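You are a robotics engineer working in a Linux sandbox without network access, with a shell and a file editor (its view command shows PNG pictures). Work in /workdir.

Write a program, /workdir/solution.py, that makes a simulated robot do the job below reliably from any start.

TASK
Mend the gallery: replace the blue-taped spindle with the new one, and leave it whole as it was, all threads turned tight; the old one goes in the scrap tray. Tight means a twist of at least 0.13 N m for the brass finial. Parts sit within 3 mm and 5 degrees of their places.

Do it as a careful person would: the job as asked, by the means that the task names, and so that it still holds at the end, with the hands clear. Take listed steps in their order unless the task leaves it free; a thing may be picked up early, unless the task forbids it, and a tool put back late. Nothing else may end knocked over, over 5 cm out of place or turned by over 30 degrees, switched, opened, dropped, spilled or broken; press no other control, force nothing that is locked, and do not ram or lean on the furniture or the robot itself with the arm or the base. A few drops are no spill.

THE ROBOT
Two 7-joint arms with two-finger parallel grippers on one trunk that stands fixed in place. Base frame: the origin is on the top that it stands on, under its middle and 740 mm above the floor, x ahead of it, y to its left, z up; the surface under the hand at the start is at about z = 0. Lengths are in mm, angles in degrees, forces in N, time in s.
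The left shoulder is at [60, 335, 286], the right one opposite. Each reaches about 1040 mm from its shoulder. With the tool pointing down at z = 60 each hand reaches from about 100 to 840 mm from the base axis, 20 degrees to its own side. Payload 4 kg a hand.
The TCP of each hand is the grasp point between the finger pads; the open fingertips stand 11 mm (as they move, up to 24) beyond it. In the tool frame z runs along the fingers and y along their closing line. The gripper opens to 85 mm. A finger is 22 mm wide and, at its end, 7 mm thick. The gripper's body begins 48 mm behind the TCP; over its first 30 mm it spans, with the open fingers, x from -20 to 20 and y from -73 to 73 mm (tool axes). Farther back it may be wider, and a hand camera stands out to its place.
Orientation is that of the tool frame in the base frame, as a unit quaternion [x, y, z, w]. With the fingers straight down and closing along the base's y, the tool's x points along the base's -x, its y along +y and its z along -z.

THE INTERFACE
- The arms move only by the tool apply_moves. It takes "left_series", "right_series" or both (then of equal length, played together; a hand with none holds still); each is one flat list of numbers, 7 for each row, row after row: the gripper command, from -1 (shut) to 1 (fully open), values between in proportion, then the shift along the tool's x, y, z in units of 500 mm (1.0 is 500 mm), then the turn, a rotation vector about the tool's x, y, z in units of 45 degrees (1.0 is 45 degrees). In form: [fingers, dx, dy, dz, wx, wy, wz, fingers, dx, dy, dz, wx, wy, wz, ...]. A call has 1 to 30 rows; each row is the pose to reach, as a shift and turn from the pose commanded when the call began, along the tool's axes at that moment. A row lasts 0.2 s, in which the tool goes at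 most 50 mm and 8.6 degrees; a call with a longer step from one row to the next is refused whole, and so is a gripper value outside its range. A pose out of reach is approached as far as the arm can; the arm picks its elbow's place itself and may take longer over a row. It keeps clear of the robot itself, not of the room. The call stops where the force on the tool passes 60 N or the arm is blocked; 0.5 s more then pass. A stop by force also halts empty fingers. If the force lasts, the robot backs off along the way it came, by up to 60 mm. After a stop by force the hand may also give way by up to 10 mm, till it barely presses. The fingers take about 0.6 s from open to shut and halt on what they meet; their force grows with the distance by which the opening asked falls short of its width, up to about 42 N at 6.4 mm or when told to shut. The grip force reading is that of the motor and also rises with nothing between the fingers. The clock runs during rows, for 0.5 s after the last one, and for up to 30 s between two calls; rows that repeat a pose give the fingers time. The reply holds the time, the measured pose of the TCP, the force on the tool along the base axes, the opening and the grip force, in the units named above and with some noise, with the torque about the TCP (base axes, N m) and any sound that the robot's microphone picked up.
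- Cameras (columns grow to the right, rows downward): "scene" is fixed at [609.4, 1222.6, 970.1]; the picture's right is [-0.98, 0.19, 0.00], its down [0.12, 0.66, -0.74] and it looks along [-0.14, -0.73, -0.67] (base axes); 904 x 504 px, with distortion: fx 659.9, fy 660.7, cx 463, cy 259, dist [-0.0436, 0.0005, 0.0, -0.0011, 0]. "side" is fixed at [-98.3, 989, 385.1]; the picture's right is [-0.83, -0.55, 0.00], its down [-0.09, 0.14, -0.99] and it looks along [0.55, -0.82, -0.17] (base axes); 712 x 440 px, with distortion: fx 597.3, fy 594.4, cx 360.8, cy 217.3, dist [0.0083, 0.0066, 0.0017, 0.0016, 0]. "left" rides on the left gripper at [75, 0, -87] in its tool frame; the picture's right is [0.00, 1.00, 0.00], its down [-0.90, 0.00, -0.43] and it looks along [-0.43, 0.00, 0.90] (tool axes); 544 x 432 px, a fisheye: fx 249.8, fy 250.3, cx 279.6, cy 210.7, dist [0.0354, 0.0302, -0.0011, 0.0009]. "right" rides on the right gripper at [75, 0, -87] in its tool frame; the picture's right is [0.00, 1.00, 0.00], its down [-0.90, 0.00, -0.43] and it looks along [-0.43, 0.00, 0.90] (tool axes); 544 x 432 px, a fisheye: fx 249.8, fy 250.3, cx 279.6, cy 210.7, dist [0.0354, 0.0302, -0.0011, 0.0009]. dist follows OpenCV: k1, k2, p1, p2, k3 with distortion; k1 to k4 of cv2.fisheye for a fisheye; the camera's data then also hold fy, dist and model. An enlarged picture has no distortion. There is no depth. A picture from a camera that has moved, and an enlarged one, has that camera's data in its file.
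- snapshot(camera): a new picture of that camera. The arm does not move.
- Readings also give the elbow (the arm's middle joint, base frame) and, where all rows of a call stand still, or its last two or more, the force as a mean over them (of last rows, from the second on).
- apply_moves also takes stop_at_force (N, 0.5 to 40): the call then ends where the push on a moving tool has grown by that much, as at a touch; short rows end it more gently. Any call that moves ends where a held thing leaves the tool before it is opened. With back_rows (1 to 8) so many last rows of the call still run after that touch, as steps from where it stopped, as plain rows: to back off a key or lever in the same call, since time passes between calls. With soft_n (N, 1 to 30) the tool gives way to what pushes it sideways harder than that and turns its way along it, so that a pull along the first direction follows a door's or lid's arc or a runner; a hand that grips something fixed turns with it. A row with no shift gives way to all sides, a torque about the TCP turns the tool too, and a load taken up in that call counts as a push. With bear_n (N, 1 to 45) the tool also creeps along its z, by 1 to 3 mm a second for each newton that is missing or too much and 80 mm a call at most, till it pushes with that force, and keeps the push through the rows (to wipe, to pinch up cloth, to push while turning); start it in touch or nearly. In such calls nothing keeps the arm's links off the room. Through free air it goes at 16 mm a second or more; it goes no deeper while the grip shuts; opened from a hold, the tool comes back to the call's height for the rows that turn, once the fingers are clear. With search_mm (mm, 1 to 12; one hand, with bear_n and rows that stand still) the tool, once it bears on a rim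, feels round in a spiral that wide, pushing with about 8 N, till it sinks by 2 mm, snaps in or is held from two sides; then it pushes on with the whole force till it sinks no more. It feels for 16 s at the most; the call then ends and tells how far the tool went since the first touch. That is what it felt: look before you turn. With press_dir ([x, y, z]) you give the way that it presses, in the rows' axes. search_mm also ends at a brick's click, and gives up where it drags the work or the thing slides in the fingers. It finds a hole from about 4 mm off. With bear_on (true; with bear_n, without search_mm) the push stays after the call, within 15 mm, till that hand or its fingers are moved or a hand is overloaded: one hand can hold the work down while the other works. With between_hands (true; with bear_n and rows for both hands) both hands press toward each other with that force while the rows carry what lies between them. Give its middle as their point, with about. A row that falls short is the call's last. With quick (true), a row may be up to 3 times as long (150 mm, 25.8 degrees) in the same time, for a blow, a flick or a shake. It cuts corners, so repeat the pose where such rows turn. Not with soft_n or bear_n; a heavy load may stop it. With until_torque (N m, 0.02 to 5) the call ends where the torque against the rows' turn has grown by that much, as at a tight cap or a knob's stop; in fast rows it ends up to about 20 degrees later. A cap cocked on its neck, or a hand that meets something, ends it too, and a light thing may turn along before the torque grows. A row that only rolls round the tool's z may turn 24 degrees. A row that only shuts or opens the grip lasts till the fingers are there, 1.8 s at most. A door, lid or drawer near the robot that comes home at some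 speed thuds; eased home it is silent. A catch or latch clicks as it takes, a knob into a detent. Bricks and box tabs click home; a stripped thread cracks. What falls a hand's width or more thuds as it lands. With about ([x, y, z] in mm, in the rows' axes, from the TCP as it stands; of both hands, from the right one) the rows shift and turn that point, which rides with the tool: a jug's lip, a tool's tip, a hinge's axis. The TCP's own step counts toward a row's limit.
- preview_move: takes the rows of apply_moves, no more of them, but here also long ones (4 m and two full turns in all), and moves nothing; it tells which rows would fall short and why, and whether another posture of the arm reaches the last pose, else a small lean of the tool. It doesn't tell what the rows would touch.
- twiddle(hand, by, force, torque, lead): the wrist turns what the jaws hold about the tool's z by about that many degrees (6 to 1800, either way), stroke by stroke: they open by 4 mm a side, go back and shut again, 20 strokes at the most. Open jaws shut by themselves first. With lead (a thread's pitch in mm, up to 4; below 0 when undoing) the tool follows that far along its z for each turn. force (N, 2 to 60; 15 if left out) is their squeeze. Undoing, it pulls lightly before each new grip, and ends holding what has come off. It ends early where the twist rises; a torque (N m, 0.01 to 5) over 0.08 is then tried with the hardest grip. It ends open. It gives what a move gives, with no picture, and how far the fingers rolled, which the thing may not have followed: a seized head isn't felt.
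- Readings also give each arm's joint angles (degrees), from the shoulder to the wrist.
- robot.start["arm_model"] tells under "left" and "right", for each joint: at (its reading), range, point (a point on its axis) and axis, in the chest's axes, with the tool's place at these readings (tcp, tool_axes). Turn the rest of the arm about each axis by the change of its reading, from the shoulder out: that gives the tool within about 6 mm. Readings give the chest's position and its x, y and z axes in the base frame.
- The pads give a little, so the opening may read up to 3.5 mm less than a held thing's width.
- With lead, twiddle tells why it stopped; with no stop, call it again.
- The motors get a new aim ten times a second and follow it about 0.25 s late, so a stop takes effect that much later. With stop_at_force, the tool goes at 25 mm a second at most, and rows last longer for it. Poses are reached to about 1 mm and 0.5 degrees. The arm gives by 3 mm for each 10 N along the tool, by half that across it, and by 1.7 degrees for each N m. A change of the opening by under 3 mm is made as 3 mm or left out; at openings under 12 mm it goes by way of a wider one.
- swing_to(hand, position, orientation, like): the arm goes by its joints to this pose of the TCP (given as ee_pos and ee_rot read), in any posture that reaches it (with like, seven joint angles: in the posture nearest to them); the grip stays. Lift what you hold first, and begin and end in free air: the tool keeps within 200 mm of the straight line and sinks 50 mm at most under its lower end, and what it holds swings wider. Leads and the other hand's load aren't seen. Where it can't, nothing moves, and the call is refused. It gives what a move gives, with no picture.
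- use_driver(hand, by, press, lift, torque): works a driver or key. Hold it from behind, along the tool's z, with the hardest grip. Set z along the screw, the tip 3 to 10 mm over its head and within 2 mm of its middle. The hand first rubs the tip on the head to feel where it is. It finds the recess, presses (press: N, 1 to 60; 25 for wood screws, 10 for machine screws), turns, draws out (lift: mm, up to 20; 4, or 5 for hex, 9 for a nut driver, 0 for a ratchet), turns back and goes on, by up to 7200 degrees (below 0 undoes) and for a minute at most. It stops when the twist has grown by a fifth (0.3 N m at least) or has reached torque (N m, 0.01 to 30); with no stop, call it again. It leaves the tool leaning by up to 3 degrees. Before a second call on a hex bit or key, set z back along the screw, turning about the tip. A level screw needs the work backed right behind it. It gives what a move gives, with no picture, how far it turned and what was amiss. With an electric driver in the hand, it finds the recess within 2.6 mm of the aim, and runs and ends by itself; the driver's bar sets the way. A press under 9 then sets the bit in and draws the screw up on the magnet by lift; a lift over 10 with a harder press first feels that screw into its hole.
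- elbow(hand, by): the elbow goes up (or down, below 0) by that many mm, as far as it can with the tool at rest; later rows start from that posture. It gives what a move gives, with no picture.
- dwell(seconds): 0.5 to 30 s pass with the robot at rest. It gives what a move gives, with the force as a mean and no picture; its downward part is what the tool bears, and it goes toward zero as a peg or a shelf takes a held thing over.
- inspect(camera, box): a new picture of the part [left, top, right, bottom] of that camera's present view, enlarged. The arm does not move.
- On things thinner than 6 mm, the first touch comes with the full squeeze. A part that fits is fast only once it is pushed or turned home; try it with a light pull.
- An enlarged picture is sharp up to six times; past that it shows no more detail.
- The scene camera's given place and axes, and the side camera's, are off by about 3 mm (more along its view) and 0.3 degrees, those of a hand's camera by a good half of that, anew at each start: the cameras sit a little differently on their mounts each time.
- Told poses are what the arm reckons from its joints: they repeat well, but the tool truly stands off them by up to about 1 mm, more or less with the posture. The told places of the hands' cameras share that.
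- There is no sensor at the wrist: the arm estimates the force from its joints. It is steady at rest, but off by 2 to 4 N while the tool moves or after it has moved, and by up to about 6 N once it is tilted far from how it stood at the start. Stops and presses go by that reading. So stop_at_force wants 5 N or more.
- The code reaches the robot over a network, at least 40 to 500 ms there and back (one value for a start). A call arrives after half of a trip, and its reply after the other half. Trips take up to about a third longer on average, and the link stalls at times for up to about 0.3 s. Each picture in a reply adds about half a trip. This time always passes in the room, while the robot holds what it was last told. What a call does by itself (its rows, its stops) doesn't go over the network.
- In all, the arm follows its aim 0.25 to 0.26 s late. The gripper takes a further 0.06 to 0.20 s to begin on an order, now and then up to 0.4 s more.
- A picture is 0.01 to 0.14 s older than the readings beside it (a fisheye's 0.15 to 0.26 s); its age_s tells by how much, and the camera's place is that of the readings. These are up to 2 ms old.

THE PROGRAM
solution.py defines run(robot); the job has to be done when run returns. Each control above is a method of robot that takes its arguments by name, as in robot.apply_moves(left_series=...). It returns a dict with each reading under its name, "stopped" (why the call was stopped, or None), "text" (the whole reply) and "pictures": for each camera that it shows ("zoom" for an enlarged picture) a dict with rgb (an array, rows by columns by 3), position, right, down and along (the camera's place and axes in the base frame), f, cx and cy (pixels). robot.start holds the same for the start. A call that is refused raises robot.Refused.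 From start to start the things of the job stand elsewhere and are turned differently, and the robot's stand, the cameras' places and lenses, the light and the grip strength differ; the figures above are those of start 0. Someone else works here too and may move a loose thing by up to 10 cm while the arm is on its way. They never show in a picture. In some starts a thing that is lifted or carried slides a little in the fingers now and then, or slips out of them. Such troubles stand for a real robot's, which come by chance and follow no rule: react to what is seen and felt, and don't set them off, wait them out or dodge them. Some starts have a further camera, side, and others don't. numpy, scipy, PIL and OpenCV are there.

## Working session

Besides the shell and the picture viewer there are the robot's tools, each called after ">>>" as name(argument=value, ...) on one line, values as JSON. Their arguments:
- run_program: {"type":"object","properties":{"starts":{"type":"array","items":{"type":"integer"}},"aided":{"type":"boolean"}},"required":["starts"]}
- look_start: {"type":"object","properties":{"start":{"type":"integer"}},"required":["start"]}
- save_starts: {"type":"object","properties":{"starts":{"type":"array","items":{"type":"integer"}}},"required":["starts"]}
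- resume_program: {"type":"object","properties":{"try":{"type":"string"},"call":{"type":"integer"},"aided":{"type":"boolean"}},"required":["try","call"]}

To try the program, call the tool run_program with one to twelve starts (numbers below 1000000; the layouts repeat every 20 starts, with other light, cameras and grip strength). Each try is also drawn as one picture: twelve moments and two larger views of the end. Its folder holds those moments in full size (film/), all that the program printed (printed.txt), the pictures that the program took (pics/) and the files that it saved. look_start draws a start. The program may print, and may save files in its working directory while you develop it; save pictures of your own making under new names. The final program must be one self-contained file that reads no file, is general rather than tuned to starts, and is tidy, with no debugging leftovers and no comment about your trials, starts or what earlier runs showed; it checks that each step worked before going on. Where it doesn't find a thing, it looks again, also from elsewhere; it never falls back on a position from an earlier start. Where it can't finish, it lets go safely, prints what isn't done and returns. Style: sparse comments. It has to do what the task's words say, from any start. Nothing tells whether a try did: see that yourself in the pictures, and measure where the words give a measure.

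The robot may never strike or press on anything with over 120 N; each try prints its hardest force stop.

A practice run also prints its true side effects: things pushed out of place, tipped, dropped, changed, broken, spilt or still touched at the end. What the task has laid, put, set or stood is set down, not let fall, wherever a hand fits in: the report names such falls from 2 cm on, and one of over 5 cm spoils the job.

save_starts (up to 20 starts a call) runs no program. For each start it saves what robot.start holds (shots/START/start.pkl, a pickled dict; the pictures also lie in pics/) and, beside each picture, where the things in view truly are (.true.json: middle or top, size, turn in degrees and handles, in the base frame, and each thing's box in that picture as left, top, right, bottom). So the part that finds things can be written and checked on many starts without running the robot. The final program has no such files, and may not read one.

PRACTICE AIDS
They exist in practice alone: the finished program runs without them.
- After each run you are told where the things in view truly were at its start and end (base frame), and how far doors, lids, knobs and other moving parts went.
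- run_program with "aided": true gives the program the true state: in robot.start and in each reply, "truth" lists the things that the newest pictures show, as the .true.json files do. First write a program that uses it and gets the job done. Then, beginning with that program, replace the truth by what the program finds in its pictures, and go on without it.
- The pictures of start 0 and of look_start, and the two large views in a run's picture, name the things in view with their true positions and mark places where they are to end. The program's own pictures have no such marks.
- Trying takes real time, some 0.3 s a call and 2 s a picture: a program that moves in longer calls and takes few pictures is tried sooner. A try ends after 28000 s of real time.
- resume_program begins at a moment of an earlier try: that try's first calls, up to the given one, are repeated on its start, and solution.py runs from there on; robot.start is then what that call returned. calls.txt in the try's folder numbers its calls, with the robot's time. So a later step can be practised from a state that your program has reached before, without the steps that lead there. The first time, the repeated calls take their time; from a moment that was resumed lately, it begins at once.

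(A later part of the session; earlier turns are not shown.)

>>> run_program(starts=[4100,5303,6408,7518,8609,9702,10813,11905,12017,13114,14207,15311])

```text
start 4100: the program ran to its end; ended at 1049 s after 348 calls; force stops 0; side effects: none; picture: runs/040_start4100/film.png
truly, at the start (base frame, mm): spindle middle [416.0, 390.0, 76.0], turned -180.0 degrees; spindle middle [372.0, 390.0, 76.0], turned -180.0 degrees; spindle middle [522.0, 302.0, 67.0], turned 144.0 degrees; spindle middle [284.0, 390.0, 76.0], turned -180.0 degrees; top rail middle [350.0, 390.0, 128.0], turned 180.0 degrees; brass finial middle [462.0, 390.0, 155.0], turned -180.0 degrees; brass finial middle [238.0, 390.0, 155.0], turned -180.0 degrees; blue-taped spindle middle [328.0, 390.0, 76.0], turned -180.0 degrees; scrap tray top [668.0, 390.0, 4.0], turned -179.0 degrees; broad diamond middle [375.0, 78.0, 10.0], turned -86.0 degrees; broad diamond middle [280.0, 30.0, 10.0], turned -82.0 degrees; broad diamond middle [470.0, 30.0, 10.0], turned -99.0 degrees; broad diamond middle [280.0, 125.0, 10.0], turned -96.0 degrees; broad diamond middle [470.0, 125.0, 10.0], turned -83.0 degrees; parquetry leaflet middle [639.0, 10.0, 133.0], turned -90.0 degrees; ten-sided frame middle [335.0, -150.0, 12.0], turned -90.0 degrees
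truly, at the end (base frame, mm): spindle middle [415.0, 391.0, 76.0], turned -179.0 degrees; spindle middle [371.0, 391.0, 76.0], turned -179.0 degrees; spindle middle [327.0, 390.0, 76.0], turned 144.0 degrees; spindle middle [283.0, 390.0, 76.0], turned -180.0 degrees; top rail middle [349.0, 391.0, 128.0], turned -180.0 degrees; brass finial middle [461.0, 391.0, 155.0], turned -128.0 degrees; brass finial middle [237.0, 390.0, 155.0], turned -116.0 degrees; blue-taped spindle middle [670.0, 391.0, 12.0], turned 2.0 degrees; scrap tray top [668.0, 390.0, 4.0], turned -179.0 degrees; gallery base middle [349.0, 391.0, 77.0], turned -180.0 degrees; spindle block middle [522.0, 302.0, 11.0], turned 144.0 degrees; slim diamond middle [375.0, -378.0, 10.0], turned -86.0 degrees; broad diamond middle [470.0, 125.0, 10.0], turned -83.0 degrees; broad diamond middle [280.0, 125.0, 10.0], turned -96.0 degrees; slim diamond middle [470.0, -330.0, 10.0], turned -99.0 degrees; ten-sided frame middle [335.0, -150.0, 12.0], turned -90.0 degrees

start 5303: the program ran to its end; ended at 956 s after 357 calls; force stops 0; side effects: none; picture: runs/040_start5303/film.png
truly, at the start (base frame, mm): spindle middle [416.0, 290.0, 76.0], turned -180.0 degrees; spindle middle [372.0, 290.0, 76.0], turned -180.0 degrees; spindle middle [566.0, 259.0, 67.0], turned -160.0 degrees; spindle middle [284.0, 290.0, 76.0], turned -180.0 degrees; top rail middle [350.0, 290.0, 128.0], turned 180.0 degrees; brass finial middle [462.0, 290.0, 155.0], turned -180.0 degrees; brass finial middle [238.0, 290.0, 155.0], turned -180.0 degrees; blue-taped spindle middle [328.0, 290.0, 76.0], turned -180.0 degrees; scrap tray top [687.0, 262.0, 4.0], turned -180.0 degrees; gallery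 base middle [350.0, 290.0, 77.0], turned -180.0 degrees; parquetry leaflet middle [639.0, -90.0, 133.0], turned -90.0 degrees; broad diamond middle [470.0, 25.0, 10.0], turned -83.0 degrees; broad diamond middle [375.0, -22.0, 10.0], turned -86.0 degrees; broad diamond middle [470.0, -70.0, 10.0], turned -99.0 degrees; broad diamond middle [280.0, 25.0, 10.0], turned -96.0 degrees; spindle block middle [566.0, 259.0, 11.0], turned -160.0 degrees
truly, at the end (base frame, mm): spindle middle [416.0, 291.0, 76.0], turned -180.0 degrees; spindle middle [372.0, 290.0, 76.0], turned -179.0 degrees; spindle middle [328.0, 290.0, 76.0], turned -160.0 degrees; spindle middle [284.0, 289.0, 76.0], turned -179.0 degrees; top rail middle [350.0, 290.0, 128.0], turned -179.0 degrees; brass finial middle [462.0, 291.0, 155.0], turned -119.0 degrees; brass finial middle [238.0, 289.0, 155.0], turned -128.0 degrees; blue-taped spindle middle [688.0, 266.0, 12.0], turned 1.0 degrees; scrap tray top [688.0, 262.0, 4.0], turned -180.0 degrees; gallery base middle [350.0, 290.0, 77.0], turned -180.0 degrees; spindle block middle [566.0, 259.0, 11.0], turned -160.0 degrees; ten-sided frame middle [335.0, -250.0, 12.0], turned -90.0 degrees; slim diamond middle [375.0, -478.0, 10.0], turned -86.0 degrees; slim diamond middle [470.0, -430.0, 10.0], turned -99.0 degrees

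start 6408: the program ran to its end; ended at 1033 s after 418 calls; force stops 0; side effects: none; picture: runs/040_start6408/film.png
truly, at the start (base frame, mm): spindle middle [366.0, 290.0, 76.0], turned -180.0 degrees; spindle middle [322.0, 290.0, 76.0], turned -180.0 degrees; spindle middle [504.0, 334.0, 67.0], turned -171.0 degrees; spindle middle [234.0, 290.0, 76.0], turned -180.0 degrees; top rail middle [300.0, 290.0, 128.0], turned 180.0 degrees; brass finial middle [412.0, 290.0, 155.0], turned -180.0 degrees; brass finial middle [188.0, 290.0, 155.0], turned -180.0 degrees; blue-taped spindle middle [278.0, 290.0, 76.0], turned -180.0 degrees; scrap tray top [616.0, 227.0, 4.0], turned 178.0 degrees; spindle block middle [504.0, 334.0, 11.0], turned -171.0 degrees; broad diamond middle [420.0, 25.0, 10.0], turned -83.0 degrees; gallery base middle [300.0, 290.0, 77.0], turned -180.0 degrees; broad diamond middle [325.0, -22.0, 10.0], turned -86.0 degrees; parquetry leaflet middle [589.0, -90.0, 133.0], turned -90.0 degrees; broad diamond middle [420.0, -70.0, 10.0], turned -99.0 degrees; broad diamond middle [230.0, 25.0, 10.0], turned -96.0 degrees
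truly, at the end (base frame, mm): spindle middle [366.0, 291.0, 76.0], turned -180.0 degrees; spindle middle [322.0, 291.0, 76.0], turned -179.0 degrees; spindle middle [278.0, 291.0, 76.0], turned -170.0 degrees; spindle middle [234.0, 291.0, 76.0], turned -180.0 degrees; top rail middle [300.0, 291.0, 128.0], turned -180.0 degrees; brass finial middle [412.0, 291.0, 155.0], turned -127.0 degrees; brass finial middle [188.0, 291.0, 155.0], turned 96.0 degrees; blue-taped spindle middle [617.0, 229.0, 12.0], turned -4.0 degrees; scrap tray top [616.0, 227.0, 4.0], turned 178.0 degrees; gallery base middle [300.0, 291.0, 77.0], turned -180.0 degrees; spindle block middle [504.0, 334.0, 11.0], turned -171.0 degrees; ten-sided frame middle [285.0, -250.0, 12.0], turned -90.0 degrees; scrap tray middle [616.0, 227.0, 18.0], turned 178.0 degrees; slim diamond middle [420.0, -430.0, 10.0], turned -99.0 degrees; slim diamond middle [325.0, -478.0, 10.0], turned -86.0 degrees

start 7518: the program ran to its end; ended at 221 s after 75 calls; force stops 0; side effects: none; picture: runs/040_start7518/film.png
truly, at the start (base frame, mm): spindle middle [416.0, 290.0, 76.0], turned -180.0 degrees; spindle middle [372.0, 290.0, 76.0], turned -180.0 degrees; spindle middle [565.0, 276.0, 67.0], turned -172.0 degrees; spindle middle [284.0, 290.0, 76.0], turned -180.0 degrees; top rail middle [350.0, 290.0, 128.0], turned 180.0 degrees; brass finial middle [462.0, 290.0, 155.0], turned -180.0 degrees; brass finial middle [238.0, 290.0, 155.0], turned -180.0 degrees; blue-taped spindle middle [328.0, 290.0, 76.0], turned -180.0 degrees; scrap tray top [683.0, 224.0, 4.0], turned -177.0 degrees; broad diamond middle [375.0, -22.0, 10.0], turned -86.0 degrees; broad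 diamond middle [470.0, 25.0, 10.0], turned -83.0 degrees; broad diamond middle [280.0, 25.0, 10.0], turned -96.0 degrees; broad diamond middle [470.0, -70.0, 10.0], turned -99.0 degrees; broad diamond middle [280.0, -70.0, 10.0], turned -82.0 degrees; parquetry leaflet middle [639.0, -90.0, 133.0], turned -90.0 degrees; gallery base middle [350.0, 290.0, 77.0], turned -180.0 degrees
truly, at the end (base frame, mm): spindle middle [415.0, 290.0, 76.0], turned 180.0 degrees; spindle middle [371.0, 290.0, 76.0], turned -180.0 degrees; spindle middle [565.0, 276.0, 67.0], turned -172.0 degrees; spindle middle [283.0, 290.0, 76.0], turned -179.0 degrees; top rail middle [349.0, 290.0, 128.0], turned 180.0 degrees; brass finial middle [527.0, 167.0, 13.0], turned -8.0 degrees; brass finial middle [237.0, 290.0, 155.0], turned 180.0 degrees; blue-taped spindle middle [327.0, 290.0, 76.0], turned -180.0 degrees; scrap tray top [683.0, 224.0, 4.0], turned -177.0 degrees; gallery base middle [349.0, 290.0, 77.0], turned 180.0 degrees; spindle block middle [565.0, 276.0, 11.0], turned -172.0 degrees; ten-sided frame middle [335.0, -250.0, 12.0], turned -90.0 degrees; slim diamond middle [375.0, -478.0, 10.0], turned -86.0 degrees; slim diamond middle [470.0, -430.0, 10.0], turned -99.0 degrees
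Stopped: the far finial is not where it should be. Not done: unscrew the far finial, take off the far finial, unscrew the near finial, take off the near finial, take off the rail, take out the old spindle, fit the new spindle, put the rail back, put on the far finial, tighten the far finial, put on the near finial, tighten the near finial, leave the old spindle in the tray, leave the gallery whole

start 8609: the program ran to its end; ended at 1046 s after 366 calls; force stops 0; side effects: none; picture: runs/040_start8609/film.png
truly, at the start (base frame, mm): spindle middle [366.0, 340.0, 76.0], turned -180.0 degrees; spindle middle [322.0, 340.0, 76.0], turned -180.0 degrees; spindle middle [401.0, 253.0, 67.0], turned 152.0 degrees; spindle middle [234.0, 340.0, 76.0], turned -180.0 degrees; top rail middle [300.0, 340.0, 128.0], turned 180.0 degrees; brass finial middle [412.0, 340.0, 155.0], turned -180.0 degrees; brass finial middle [188.0, 340.0, 155.0], turned -180.0 degrees; blue-taped spindle middle [278.0, 340.0, 76.0], turned -180.0 degrees; scrap tray top [626.0, 312.0, 4.0], turned -178.0 degrees; broad diamond middle [325.0, 28.0, 10.0], turned -86.0 degrees; broad diamond middle [420.0, 75.0, 10.0], turned -83.0 degrees; broad diamond middle [420.0, -20.0, 10.0], turned -99.0 degrees; parquetry leaflet middle [589.0, -40.0, 133.0], turned -90.0 degrees; gallery base middle [300.0, 340.0, 77.0], turned -180.0 degrees; broad diamond middle [230.0, 75.0, 10.0], turned -96.0 degrees; broad diamond middle [230.0, -20.0, 10.0], turned -82.0 degrees
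truly, at the end (base frame, mm): spindle middle [366.0, 341.0, 76.0], turned -179.0 degrees; spindle middle [322.0, 341.0, 76.0], turned -179.0 degrees; spindle middle [278.0, 340.0, 76.0], turned 152.0 degrees; spindle middle [235.0, 340.0, 76.0], turned -180.0 degrees; top rail middle [301.0, 340.0, 128.0], turned -179.0 degrees; brass finial middle [412.0, 341.0, 155.0], turned -118.0 degrees; brass finial middle [188.0, 340.0, 155.0], turned -155.0 degrees; blue-taped spindle middle [624.0, 315.0, 12.0], turned 2.0 degrees; scrap tray top [626.0, 312.0, 4.0], turned -178.0 degrees; gallery base middle [300.0, 340.0, 77.0], turned -180.0 degrees; spindle block middle [401.0, 253.0, 11.0], turned 152.0 degrees; slim diamond middle [420.0, -380.0, 10.0], turned -99.0 degrees; ten-sided frame middle [285.0, -200.0, 12.0], turned -90.0 degrees; scrap tray middle [626.0, 312.0, 18.0], turned -178.0 degrees; slim diamond middle [325.0, -428.0, 10.0], turned -86.0 degrees; broad diamond middle [420.0, 75.0, 10.0], turned -83.0 degrees

start 9702: the program ran to its end; ended at 925 s after 355 calls; force stops 0; side effects: none; picture: runs/040_start9702/film.png
truly, at the start (base frame, mm): spindle middle [366.0, 440.0, 76.0], turned -180.0 degrees; spindle middle [322.0, 440.0, 76.0], turned -180.0 degrees; spindle middle [399.0, 353.0, 67.0], turned 148.0 degrees; spindle middle [234.0, 440.0, 76.0], turned -180.0 degrees; top rail middle [300.0, 440.0, 128.0], turned 180.0 degrees; brass finial middle [412.0, 440.0, 155.0], turned -180.0 degrees; brass finial middle [188.0, 440.0, 155.0], turned -180.0 degrees; blue-taped spindle middle [278.0, 440.0, 76.0], turned -180.0 degrees; scrap tray top [619.0, 380.0, 4.0], turned -176.0 degrees; parquetry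 leaflet middle [589.0, 60.0, 133.0], turned -90.0 degrees; broad diamond middle [420.0, 80.0, 10.0], turned -99.0 degrees; broad diamond middle [420.0, 175.0, 10.0], turned -83.0 degrees; broad diamond middle [325.0, 128.0, 10.0], turned -86.0 degrees; gallery base middle [300.0, 440.0, 77.0], turned -180.0 degrees; broad diamond middle [230.0, 80.0, 10.0], turned -82.0 degrees; broad diamond middle [230.0, 175.0, 10.0], turned -96.0 degrees
truly, at the end (base frame, mm): spindle middle [367.0, 441.0, 76.0], turned -180.0 degrees; spindle middle [323.0, 441.0, 76.0], turned -180.0 degrees; spindle middle [279.0, 441.0, 76.0], turned 147.0 degrees; spindle middle [235.0, 440.0, 76.0], turned 179.0 degrees; top rail middle [301.0, 441.0, 128.0], turned -180.0 degrees; brass finial middle [413.0, 441.0, 155.0], turned -123.0 degrees; brass finial middle [189.0, 440.0, 155.0], turned -135.0 degrees; blue-taped spindle middle [613.0, 380.0, 12.0], turned 4.0 degrees; scrap tray top [620.0, 380.0, 4.0], turned -176.0 degrees; spindle block middle [399.0, 353.0, 11.0], turned 148.0 degrees; gallery base middle [301.0, 440.0, 77.0], turned -180.0 degrees; broad diamond middle [420.0, 175.0, 10.0], turned -83.0 degrees; slim diamond middle [325.0, -328.0, 10.0], turned -86.0 degrees; broad diamond middle [325.0, 128.0, 10.0], turned -86.0 degrees; broad diamond middle [230.0, 175.0, 10.0], turned -96.0 degrees; slim diamond middle [420.0, -280.0, 10.0], turned -99.0 degrees

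start 10813: the program ran to its end; ended at 954 s after 367 calls; force stops 0; side effects: none; picture: runs/040_start10813/film.png
truly, at the start (base frame, mm): spindle middle [366.0, 340.0, 76.0], turned -180.0 degrees; spindle middle [322.0, 340.0, 76.0], turned -180.0 degrees; spindle middle [513.0, 348.0, 67.0], turned -167.0 degrees; spindle middle [234.0, 340.0, 76.0], turned -180.0 degrees; top rail middle [300.0, 340.0, 128.0], turned 180.0 degrees; brass finial middle [412.0, 340.0, 155.0], turned -180.0 degrees; brass finial middle [188.0, 340.0, 155.0], turned -180.0 degrees; blue-taped spindle middle [278.0, 340.0, 76.0], turned -180.0 degrees; scrap tray top [630.0, 338.0, 4.0], turned -176.0 degrees; broad diamond middle [420.0, 75.0, 10.0], turned -83.0 degrees; broad diamond middle [325.0, 28.0, 10.0], turned -86.0 degrees; broad diamond middle [420.0, -20.0, 10.0], turned -99.0 degrees; parquetry leaflet middle [589.0, -40.0, 133.0], turned -90.0 degrees; broad diamond middle [230.0, 75.0, 10.0], turned -96.0 degrees; broad diamond middle [230.0, -20.0, 10.0], turned -82.0 degrees; gallery base middle [300.0, 340.0, 77.0], turned -180.0 degrees
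truly, at the end (base frame, mm): spindle middle [366.0, 340.0, 76.0], turned -179.0 degrees; spindle middle [322.0, 340.0, 76.0], turned -179.0 degrees; spindle middle [278.0, 339.0, 76.0], turned -166.0 degrees; spindle middle [234.0, 339.0, 76.0], turned -179.0 degrees; top rail middle [300.0, 340.0, 128.0], turned -180.0 degrees; brass finial middle [412.0, 340.0, 155.0], turned -119.0 degrees; brass finial middle [188.0, 339.0, 155.0], turned -149.0 degrees; blue-taped spindle middle [621.0, 337.0, 12.0], turned 3.0 degrees; scrap tray top [630.0, 338.0, 4.0], turned -176.0 degrees; gallery base middle [300.0, 340.0, 77.0], turned -180.0 degrees; spindle block middle [513.0, 348.0, 11.0], turned -167.0 degrees; slim diamond middle [420.0, -380.0, 10.0], turned -99.0 degrees; ten-sided frame middle [285.0, -200.0, 12.0], turned -90.0 degrees; scrap tray middle [630.0, 338.0, 18.0], turned -176.0 degrees; slim diamond middle [325.0, -428.0, 10.0], turned -86.0 degrees; broad diamond middle [420.0, 75.0, 10.0], turned -83.0 degrees

start 11905: the program ran to its end; ended at 1148 s after 471 calls; force stops 0; side effects: none; picture: runs/040_start11905/film.png
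truly, at the start (base frame, mm): spindle middle [366.0, 290.0, 76.0], turned -180.0 degrees; spindle middle [322.0, 290.0, 76.0], turned -180.0 degrees; spindle middle [511.0, 226.0, 67.0], turned 168.0 degrees; spindle middle [234.0, 290.0, 76.0], turned -180.0 degrees; top rail middle [300.0, 290.0, 128.0], turned 180.0 degrees; brass finial middle [412.0, 290.0, 155.0], turned -180.0 degrees; brass finial middle [188.0, 290.0, 155.0], turned -180.0 degrees; blue-taped spindle middle [278.0, 290.0, 76.0], turned -180.0 degrees; scrap tray top [621.0, 266.0, 4.0], turned -178.0 degrees; broad diamond middle [420.0, 25.0, 10.0], turned -83.0 degrees; broad diamond middle [325.0, -22.0, 10.0], turned -86.0 degrees; broad diamond middle [420.0, -70.0, 10.0], turned -99.0 degrees; parquetry leaflet middle [589.0, -90.0, 133.0], turned -90.0 degrees; broad diamond middle [230.0, 25.0, 10.0], turned -96.0 degrees; broad diamond middle [230.0, -70.0, 10.0], turned -82.0 degrees; spindle block middle [511.0, 226.0, 11.0], turned 168.0 degrees
truly, at the end (base frame, mm): spindle middle [365.0, 290.0, 76.0], turned 177.0 degrees; spindle middle [321.0, 290.0, 76.0], turned 179.0 degrees; spindle middle [277.0, 290.0, 76.0], turned 168.0 degrees; spindle middle [233.0, 289.0, 76.0], turned -179.0 degrees; top rail middle [298.0, 289.0, 128.0], turned -180.0 degrees; brass finial middle [411.0, 291.0, 155.0], turned -86.0 degrees; brass finial middle [187.0, 289.0, 155.0], turned 151.0 degrees; blue-taped spindle middle [616.0, 269.0, 12.0], turned 0.0 degrees; scrap tray top [621.0, 266.0, 4.0], turned -178.0 degrees; gallery base middle [299.0, 290.0, 77.0], turned -180.0 degrees; spindle block middle [511.0, 226.0, 11.0], turned 168.0 degrees; ten-sided frame middle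 [285.0, -250.0, 12.0], turned -90.0 degrees; scrap tray middle [621.0, 266.0, 18.0], turned -178.0 degrees; slim diamond middle [420.0, -430.0, 10.0], turned -99.0 degrees; slim diamond middle [325.0, -478.0, 10.0], turned -86.0 degrees

start 12017: the program ran to its end; ended at 902 s after 345 calls; force stops 0; side effects: none; picture: runs/040_start12017/film.png
truly, at the start (base frame, mm): spindle middle [416.0, 290.0, 76.0], turned -180.0 degrees; spindle middle [372.0, 290.0, 76.0], turned -180.0 degrees; spindle middle [465.0, 207.0, 67.0], turned 176.0 degrees; spindle middle [284.0, 290.0, 76.0], turned -180.0 degrees; top rail middle [350.0, 290.0, 128.0], turned 180.0 degrees; brass finial middle [462.0, 290.0, 155.0], turned -180.0 degrees; brass finial middle [238.0, 290.0, 155.0], turned -180.0 degrees; blue-taped spindle middle [328.0, 290.0, 76.0], turned -180.0 degrees; scrap tray top [662.0, 247.0, 4.0], turned 177.0 degrees; broad diamond middle [375.0, -22.0, 10.0], turned -86.0 degrees; broad diamond middle [470.0, 25.0, 10.0], turned -83.0 degrees; broad diamond middle [280.0, 25.0, 10.0], turned -96.0 degrees; broad diamond middle [470.0, -70.0, 10.0], turned -99.0 degrees; broad diamond middle [280.0, -70.0, 10.0], turned -82.0 degrees; parquetry leaflet middle [639.0, -90.0, 133.0], turned -90.0 degrees; spindle block middle [465.0, 207.0, 11.0], turned 176.0 degrees
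truly, at the end (base frame, mm): spindle middle [417.0, 291.0, 76.0], turned 180.0 degrees; spindle middle [373.0, 291.0, 76.0], turned -180.0 degrees; spindle middle [329.0, 290.0, 76.0], turned 176.0 degrees; spindle middle [285.0, 290.0, 76.0], turned -180.0 degrees; top rail middle [351.0, 290.0, 128.0], turned -180.0 degrees; brass finial middle [462.0, 291.0, 155.0], turned -126.0 degrees; brass finial middle [238.0, 290.0, 155.0], turned -128.0 degrees; blue-taped spindle middle [660.0, 246.0, 12.0], turned -3.0 degrees; scrap tray top [662.0, 247.0, 4.0], turned 177.0 degrees; gallery base middle [350.0, 291.0, 77.0], turned -180.0 degrees; spindle block middle [465.0, 207.0, 11.0], turned 176.0 degrees; ten-sided frame middle [335.0, -250.0, 12.0], turned -90.0 degrees; slim diamond middle [375.0, -478.0, 10.0], turned -86.0 degrees; slim diamond middle [470.0, -430.0, 10.0], turned -99.0 degrees; scrap tray middle [662.0, 247.0, 18.0], turned 177.0 degrees

start 13114: the program ran to its end; ended at 1071 s after 390 calls; force stops 0; side effects: none; picture: runs/040_start13114/film.png
truly, at the start (base frame, mm): spindle middle [366.0, 290.0, 76.0], turned -180.0 degrees; spindle middle [322.0, 290.0, 76.0], turned -180.0 degrees; spindle middle [496.0, 355.0, 67.0], turned -175.0 degrees; spindle middle [234.0, 290.0, 76.0], turned -180.0 degrees; top rail middle [300.0, 290.0, 128.0], turned 180.0 degrees; brass finial middle [412.0, 290.0, 155.0], turned -180.0 degrees; brass finial middle [188.0, 290.0, 155.0], turned -180.0 degrees; blue-taped spindle middle [278.0, 290.0, 76.0], turned -180.0 degrees; scrap tray top [619.0, 238.0, 4.0], turned -175.0 degrees; broad diamond middle [420.0, 25.0, 10.0], turned -83.0 degrees; broad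 diamond middle [325.0, -22.0, 10.0], turned -86.0 degrees; broad diamond middle [420.0, -70.0, 10.0], turned -99.0 degrees; parquetry leaflet middle [589.0, -90.0, 133.0], turned -90.0 degrees; broad diamond middle [230.0, 25.0, 10.0], turned -96.0 degrees; broad diamond middle [230.0, -70.0, 10.0], turned -82.0 degrees; gallery base middle [300.0, 290.0, 77.0], turned -180.0 degrees
truly, at the end (base frame, mm): spindle middle [366.0, 290.0, 76.0], turned 179.0 degrees; spindle middle [322.0, 290.0, 76.0], turned -180.0 degrees; spindle middle [279.0, 290.0, 76.0], turned -174.0 degrees; spindle middle [234.0, 290.0, 76.0], turned -179.0 degrees; top rail middle [300.0, 290.0, 128.0], turned -180.0 degrees; brass finial middle [413.0, 291.0, 155.0], turned -130.0 degrees; brass finial middle [189.0, 289.0, 155.0], turned -150.0 degrees; blue-taped spindle middle [616.0, 240.0, 12.0], turned 5.0 degrees; scrap tray top [619.0, 238.0, 4.0], turned -175.0 degrees; gallery base middle [301.0, 290.0, 77.0], turned -180.0 degrees; spindle block middle [496.0, 355.0, 11.0], turned -175.0 degrees; ten-sided frame middle [285.0, -250.0, 12.0], turned -90.0 degrees; scrap tray middle [619.0, 238.0, 18.0], turned -175.0 degrees; slim diamond middle [420.0, -430.0, 10.0], turned -99.0 degrees; slim diamond middle [325.0, -478.0, 10.0], turned -86.0 degrees

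start 14207: the program ran to its end; ended at 1003 s after 357 calls; force stops 0; side effects: none; picture: runs/040_start14207/film.png
truly, at the start (base frame, mm): spindle middle [366.0, 390.0, 76.0], turned -180.0 degrees; spindle middle [322.0, 390.0, 76.0], turned -180.0 degrees; spindle middle [438.0, 305.0, 67.0], turned -180.0 degrees; spindle middle [234.0, 390.0, 76.0], turned -180.0 degrees; top rail middle [300.0, 390.0, 128.0], turned 180.0 degrees; brass finial middle [412.0, 390.0, 155.0], turned -180.0 degrees; brass finial middle [188.0, 390.0, 155.0], turned -180.0 degrees; blue-taped spindle middle [278.0, 390.0, 76.0], turned -180.0 degrees; scrap tray top [627.0, 374.0, 4.0], turned -176.0 degrees; broad diamond middle [420.0, 30.0, 10.0], turned -99.0 degrees; broad diamond middle [325.0, 78.0, 10.0], turned -86.0 degrees; parquetry leaflet middle [589.0, 10.0, 133.0], turned -90.0 degrees; broad diamond middle [420.0, 125.0, 10.0], turned -83.0 degrees; broad diamond middle [230.0, 30.0, 10.0], turned -82.0 degrees; broad diamond middle [230.0, 125.0, 10.0], turned -96.0 degrees; ten-sided frame middle [285.0, -150.0, 12.0], turned -90.0 degrees
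truly, at the end (base frame, mm): spindle middle [366.0, 391.0, 76.0], turned 180.0 degrees; spindle middle [322.0, 391.0, 76.0], turned -180.0 degrees; spindle middle [279.0, 391.0, 76.0], turned -180.0 degrees; spindle middle [235.0, 390.0, 76.0], turned 179.0 degrees; top rail middle [300.0, 391.0, 128.0], turned -180.0 degrees; brass finial middle [413.0, 391.0, 155.0], turned -130.0 degrees; brass finial middle [189.0, 390.0, 155.0], turned -150.0 degrees; blue-taped spindle middle [621.0, 372.0, 12.0], turned 4.0 degrees; scrap tray top [627.0, 374.0, 4.0], turned -176.0 degrees; gallery base middle [301.0, 390.0, 77.0], turned -180.0 degrees; spindle block middle [438.0, 305.0, 11.0], turned -180.0 degrees; broad diamond middle [420.0, 125.0, 10.0], turned -83.0 degrees; slim diamond middle [325.0, -378.0, 10.0], turned -86.0 degrees; slim diamond middle [420.0, -330.0, 10.0], turned -99.0 degrees; scrap tray middle [627.0, 374.0, 18.0], turned -176.0 degrees; slim diamond middle [420.0, -425.0, 10.0], turned -83.0 degrees

start 15311: the program ran to its end; ended at 1032 s after 402 calls; force stops 0; side effects: none; picture: runs/040_start15311/film.png
truly, at the start (base frame, mm): spindle middle [416.0, 290.0, 76.0], turned -180.0 degrees; spindle middle [372.0, 290.0, 76.0], turned -180.0 degrees; spindle middle [563.0, 331.0, 67.0], turned -178.0 degrees; spindle middle [284.0, 290.0, 76.0], turned -180.0 degrees; top rail middle [350.0, 290.0, 128.0], turned 180.0 degrees; brass finial middle [462.0, 290.0, 155.0], turned -180.0 degrees; brass finial middle [238.0, 290.0, 155.0], turned -180.0 degrees; blue-taped spindle middle [328.0, 290.0, 76.0], turned -180.0 degrees; scrap tray top [669.0, 271.0, 4.0], turned -179.0 degrees; broad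 diamond middle [375.0, -22.0, 10.0], turned -86.0 degrees; broad diamond middle [280.0, 25.0, 10.0], turned -96.0 degrees; broad diamond middle [470.0, 25.0, 10.0], turned -83.0 degrees; broad diamond middle [280.0, -70.0, 10.0], turned -82.0 degrees; broad diamond middle [470.0, -70.0, 10.0], turned -99.0 degrees; parquetry leaflet middle [639.0, -90.0, 133.0], turned -90.0 degrees; gallery base middle [350.0, 290.0, 77.0], turned -180.0 degrees
truly, at the end (base frame, mm): spindle middle [415.0, 291.0, 76.0], turned 180.0 degrees; spindle middle [371.0, 291.0, 76.0], turned -179.0 degrees; spindle middle [327.0, 291.0, 76.0], turned -177.0 degrees; spindle middle [283.0, 290.0, 76.0], turned -180.0 degrees; top rail middle [349.0, 290.0, 128.0], turned 180.0 degrees; brass finial middle [461.0, 291.0, 155.0], turned -125.0 degrees; brass finial middle [237.0, 291.0, 155.0], turned -129.0 degrees; blue-taped spindle middle [663.0, 273.0, 12.0], turned 1.0 degrees; scrap tray top [670.0, 271.0, 4.0], turned -179.0 degrees; gallery base middle [349.0, 291.0, 77.0], turned -180.0 degrees; spindle block middle [563.0, 331.0, 11.0], turned -178.0 degrees; ten-sided frame middle [335.0, -250.0, 12.0], turned -90.0 degrees; slim diamond middle [375.0, -478.0, 10.0], turned -86.0 degrees; slim diamond middle [470.0, -430.0, 10.0], turned -99.0 degrees; scrap tray middle [670.0, 271.0, 18.0], turned -179.0 degrees
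```

```bash
cd /workdir; ls; ls runs | tail -15; cat runs/040_start7518/printed.txt; cat runs/040_start7518/calls.txt | cut -c1-220 | tail -80
```

```text
body.py
cam0.py
clean.py
dev.py
ed.py
inj.py
lg.sh
lib0.py
lib1.py
mk.sh
mont.py
ov.py
pics
q.sh
refit.pkl
refit.py
res.py
runs
shots
solution.py
src
start0
t1.py
t2.py
t3.py
t4.py
t5.py
t6.py
t7.py
t8.py
t9.py
tq.py
truth.py
v0.py
v1.py
v2
v2.py
v3.py
v3a
v3b
v4.py
v4a
v4b
v5.py
v5a
v6.py
v7.py
039_start261
039_start276
039_start297
040_start10813
040_start11905
040_start12017
040_start13114
040_start14207
040_start15311
040_start4100
040_start5303
040_start6408
040_start7518
040_start8609
040_start9702
Stopped: the far finial is not where it should be. Not done: unscrew the far finial, take off the far finial, unscrew the near finial, take off the near finial, take off the rail, take out the old spindle, fit the new spindle, put the rail back, put on the far finial, tighten the far finial, put on the near finial, tighten the near finial, leave the old spindle in the tray, leave the gallery whole
1 1.1 s apply_moves
2 3.5 s swing_to
3 6.7 s apply_moves
4 7.0 s snapshot
5 13.2 s apply_moves
6 13.6 s snapshot
7 15.6 s apply_moves
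8 15.9 s snapshot
9 19.3 s apply_moves
10 19.6 s snapshot
11 23.0 s apply_moves
12 23.3 s snapshot
13 25.9 s apply_moves
14 26.2 s inspect
15 29.6 s apply_moves
16 29.9 s inspect
17 33.3 s apply_moves
18 33.6 s inspect
19 37.1 s apply_moves
20 37.4 s inspect
21 42.1 s apply_moves
22 42.5 s inspect
23 47.6 s apply_moves
24 48.0 s inspect
25 54.8 s apply_moves
26 57.8 s apply_moves
27 59.0 s apply_moves
28 64.7 s apply_moves
29 73.8 s apply_moves
30 83.7 s apply_moves
31 93.5 s apply_moves
32 103.3 s apply_moves
33 112.5 s apply_moves
34 122.0 s apply_moves
35 130.8 s apply_moves
36 132.5 s apply_moves
37 134.1 s apply_moves
38 136.7 s apply_moves
39 137.0 s inspect
40 142.2 s apply_moves
41 142.5 s inspect
42 145.5 s apply_moves
43 148.3 s apply_moves
44 149.6 s apply_moves
45 155.0 s apply_moves
46 163.1 s apply_moves
47 164.5 s apply_moves
48 166.2 s apply_moves
49 168.0 s apply_moves
50 168.3 s inspect
51 173.5 s apply_moves
52 173.8 s inspect
53 175.5 s apply_moves
54 176.7 s apply_moves
55 178.5 s apply_moves
56 184.6 s swing_to
57 187.8 s apply_moves
58 188.2 s inspect
59 193.4 s apply_moves
60 193.7 s inspect
61 195.4 s apply_moves
62 196.6 s apply_moves
63 197.8 s apply_moves
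64 198.2 s inspect
65 203.3 s apply_moves
66 203.7 s inspect
67 205.3 s apply_moves
68 206.6 s apply_moves
69 207.8 s apply_moves
70 208.1 s inspect
71 213.3 s apply_moves
72 213.6 s inspect
73 215.2 s apply_moves
74 216.5 s apply_moves
75 220.3 s apply_moves
```

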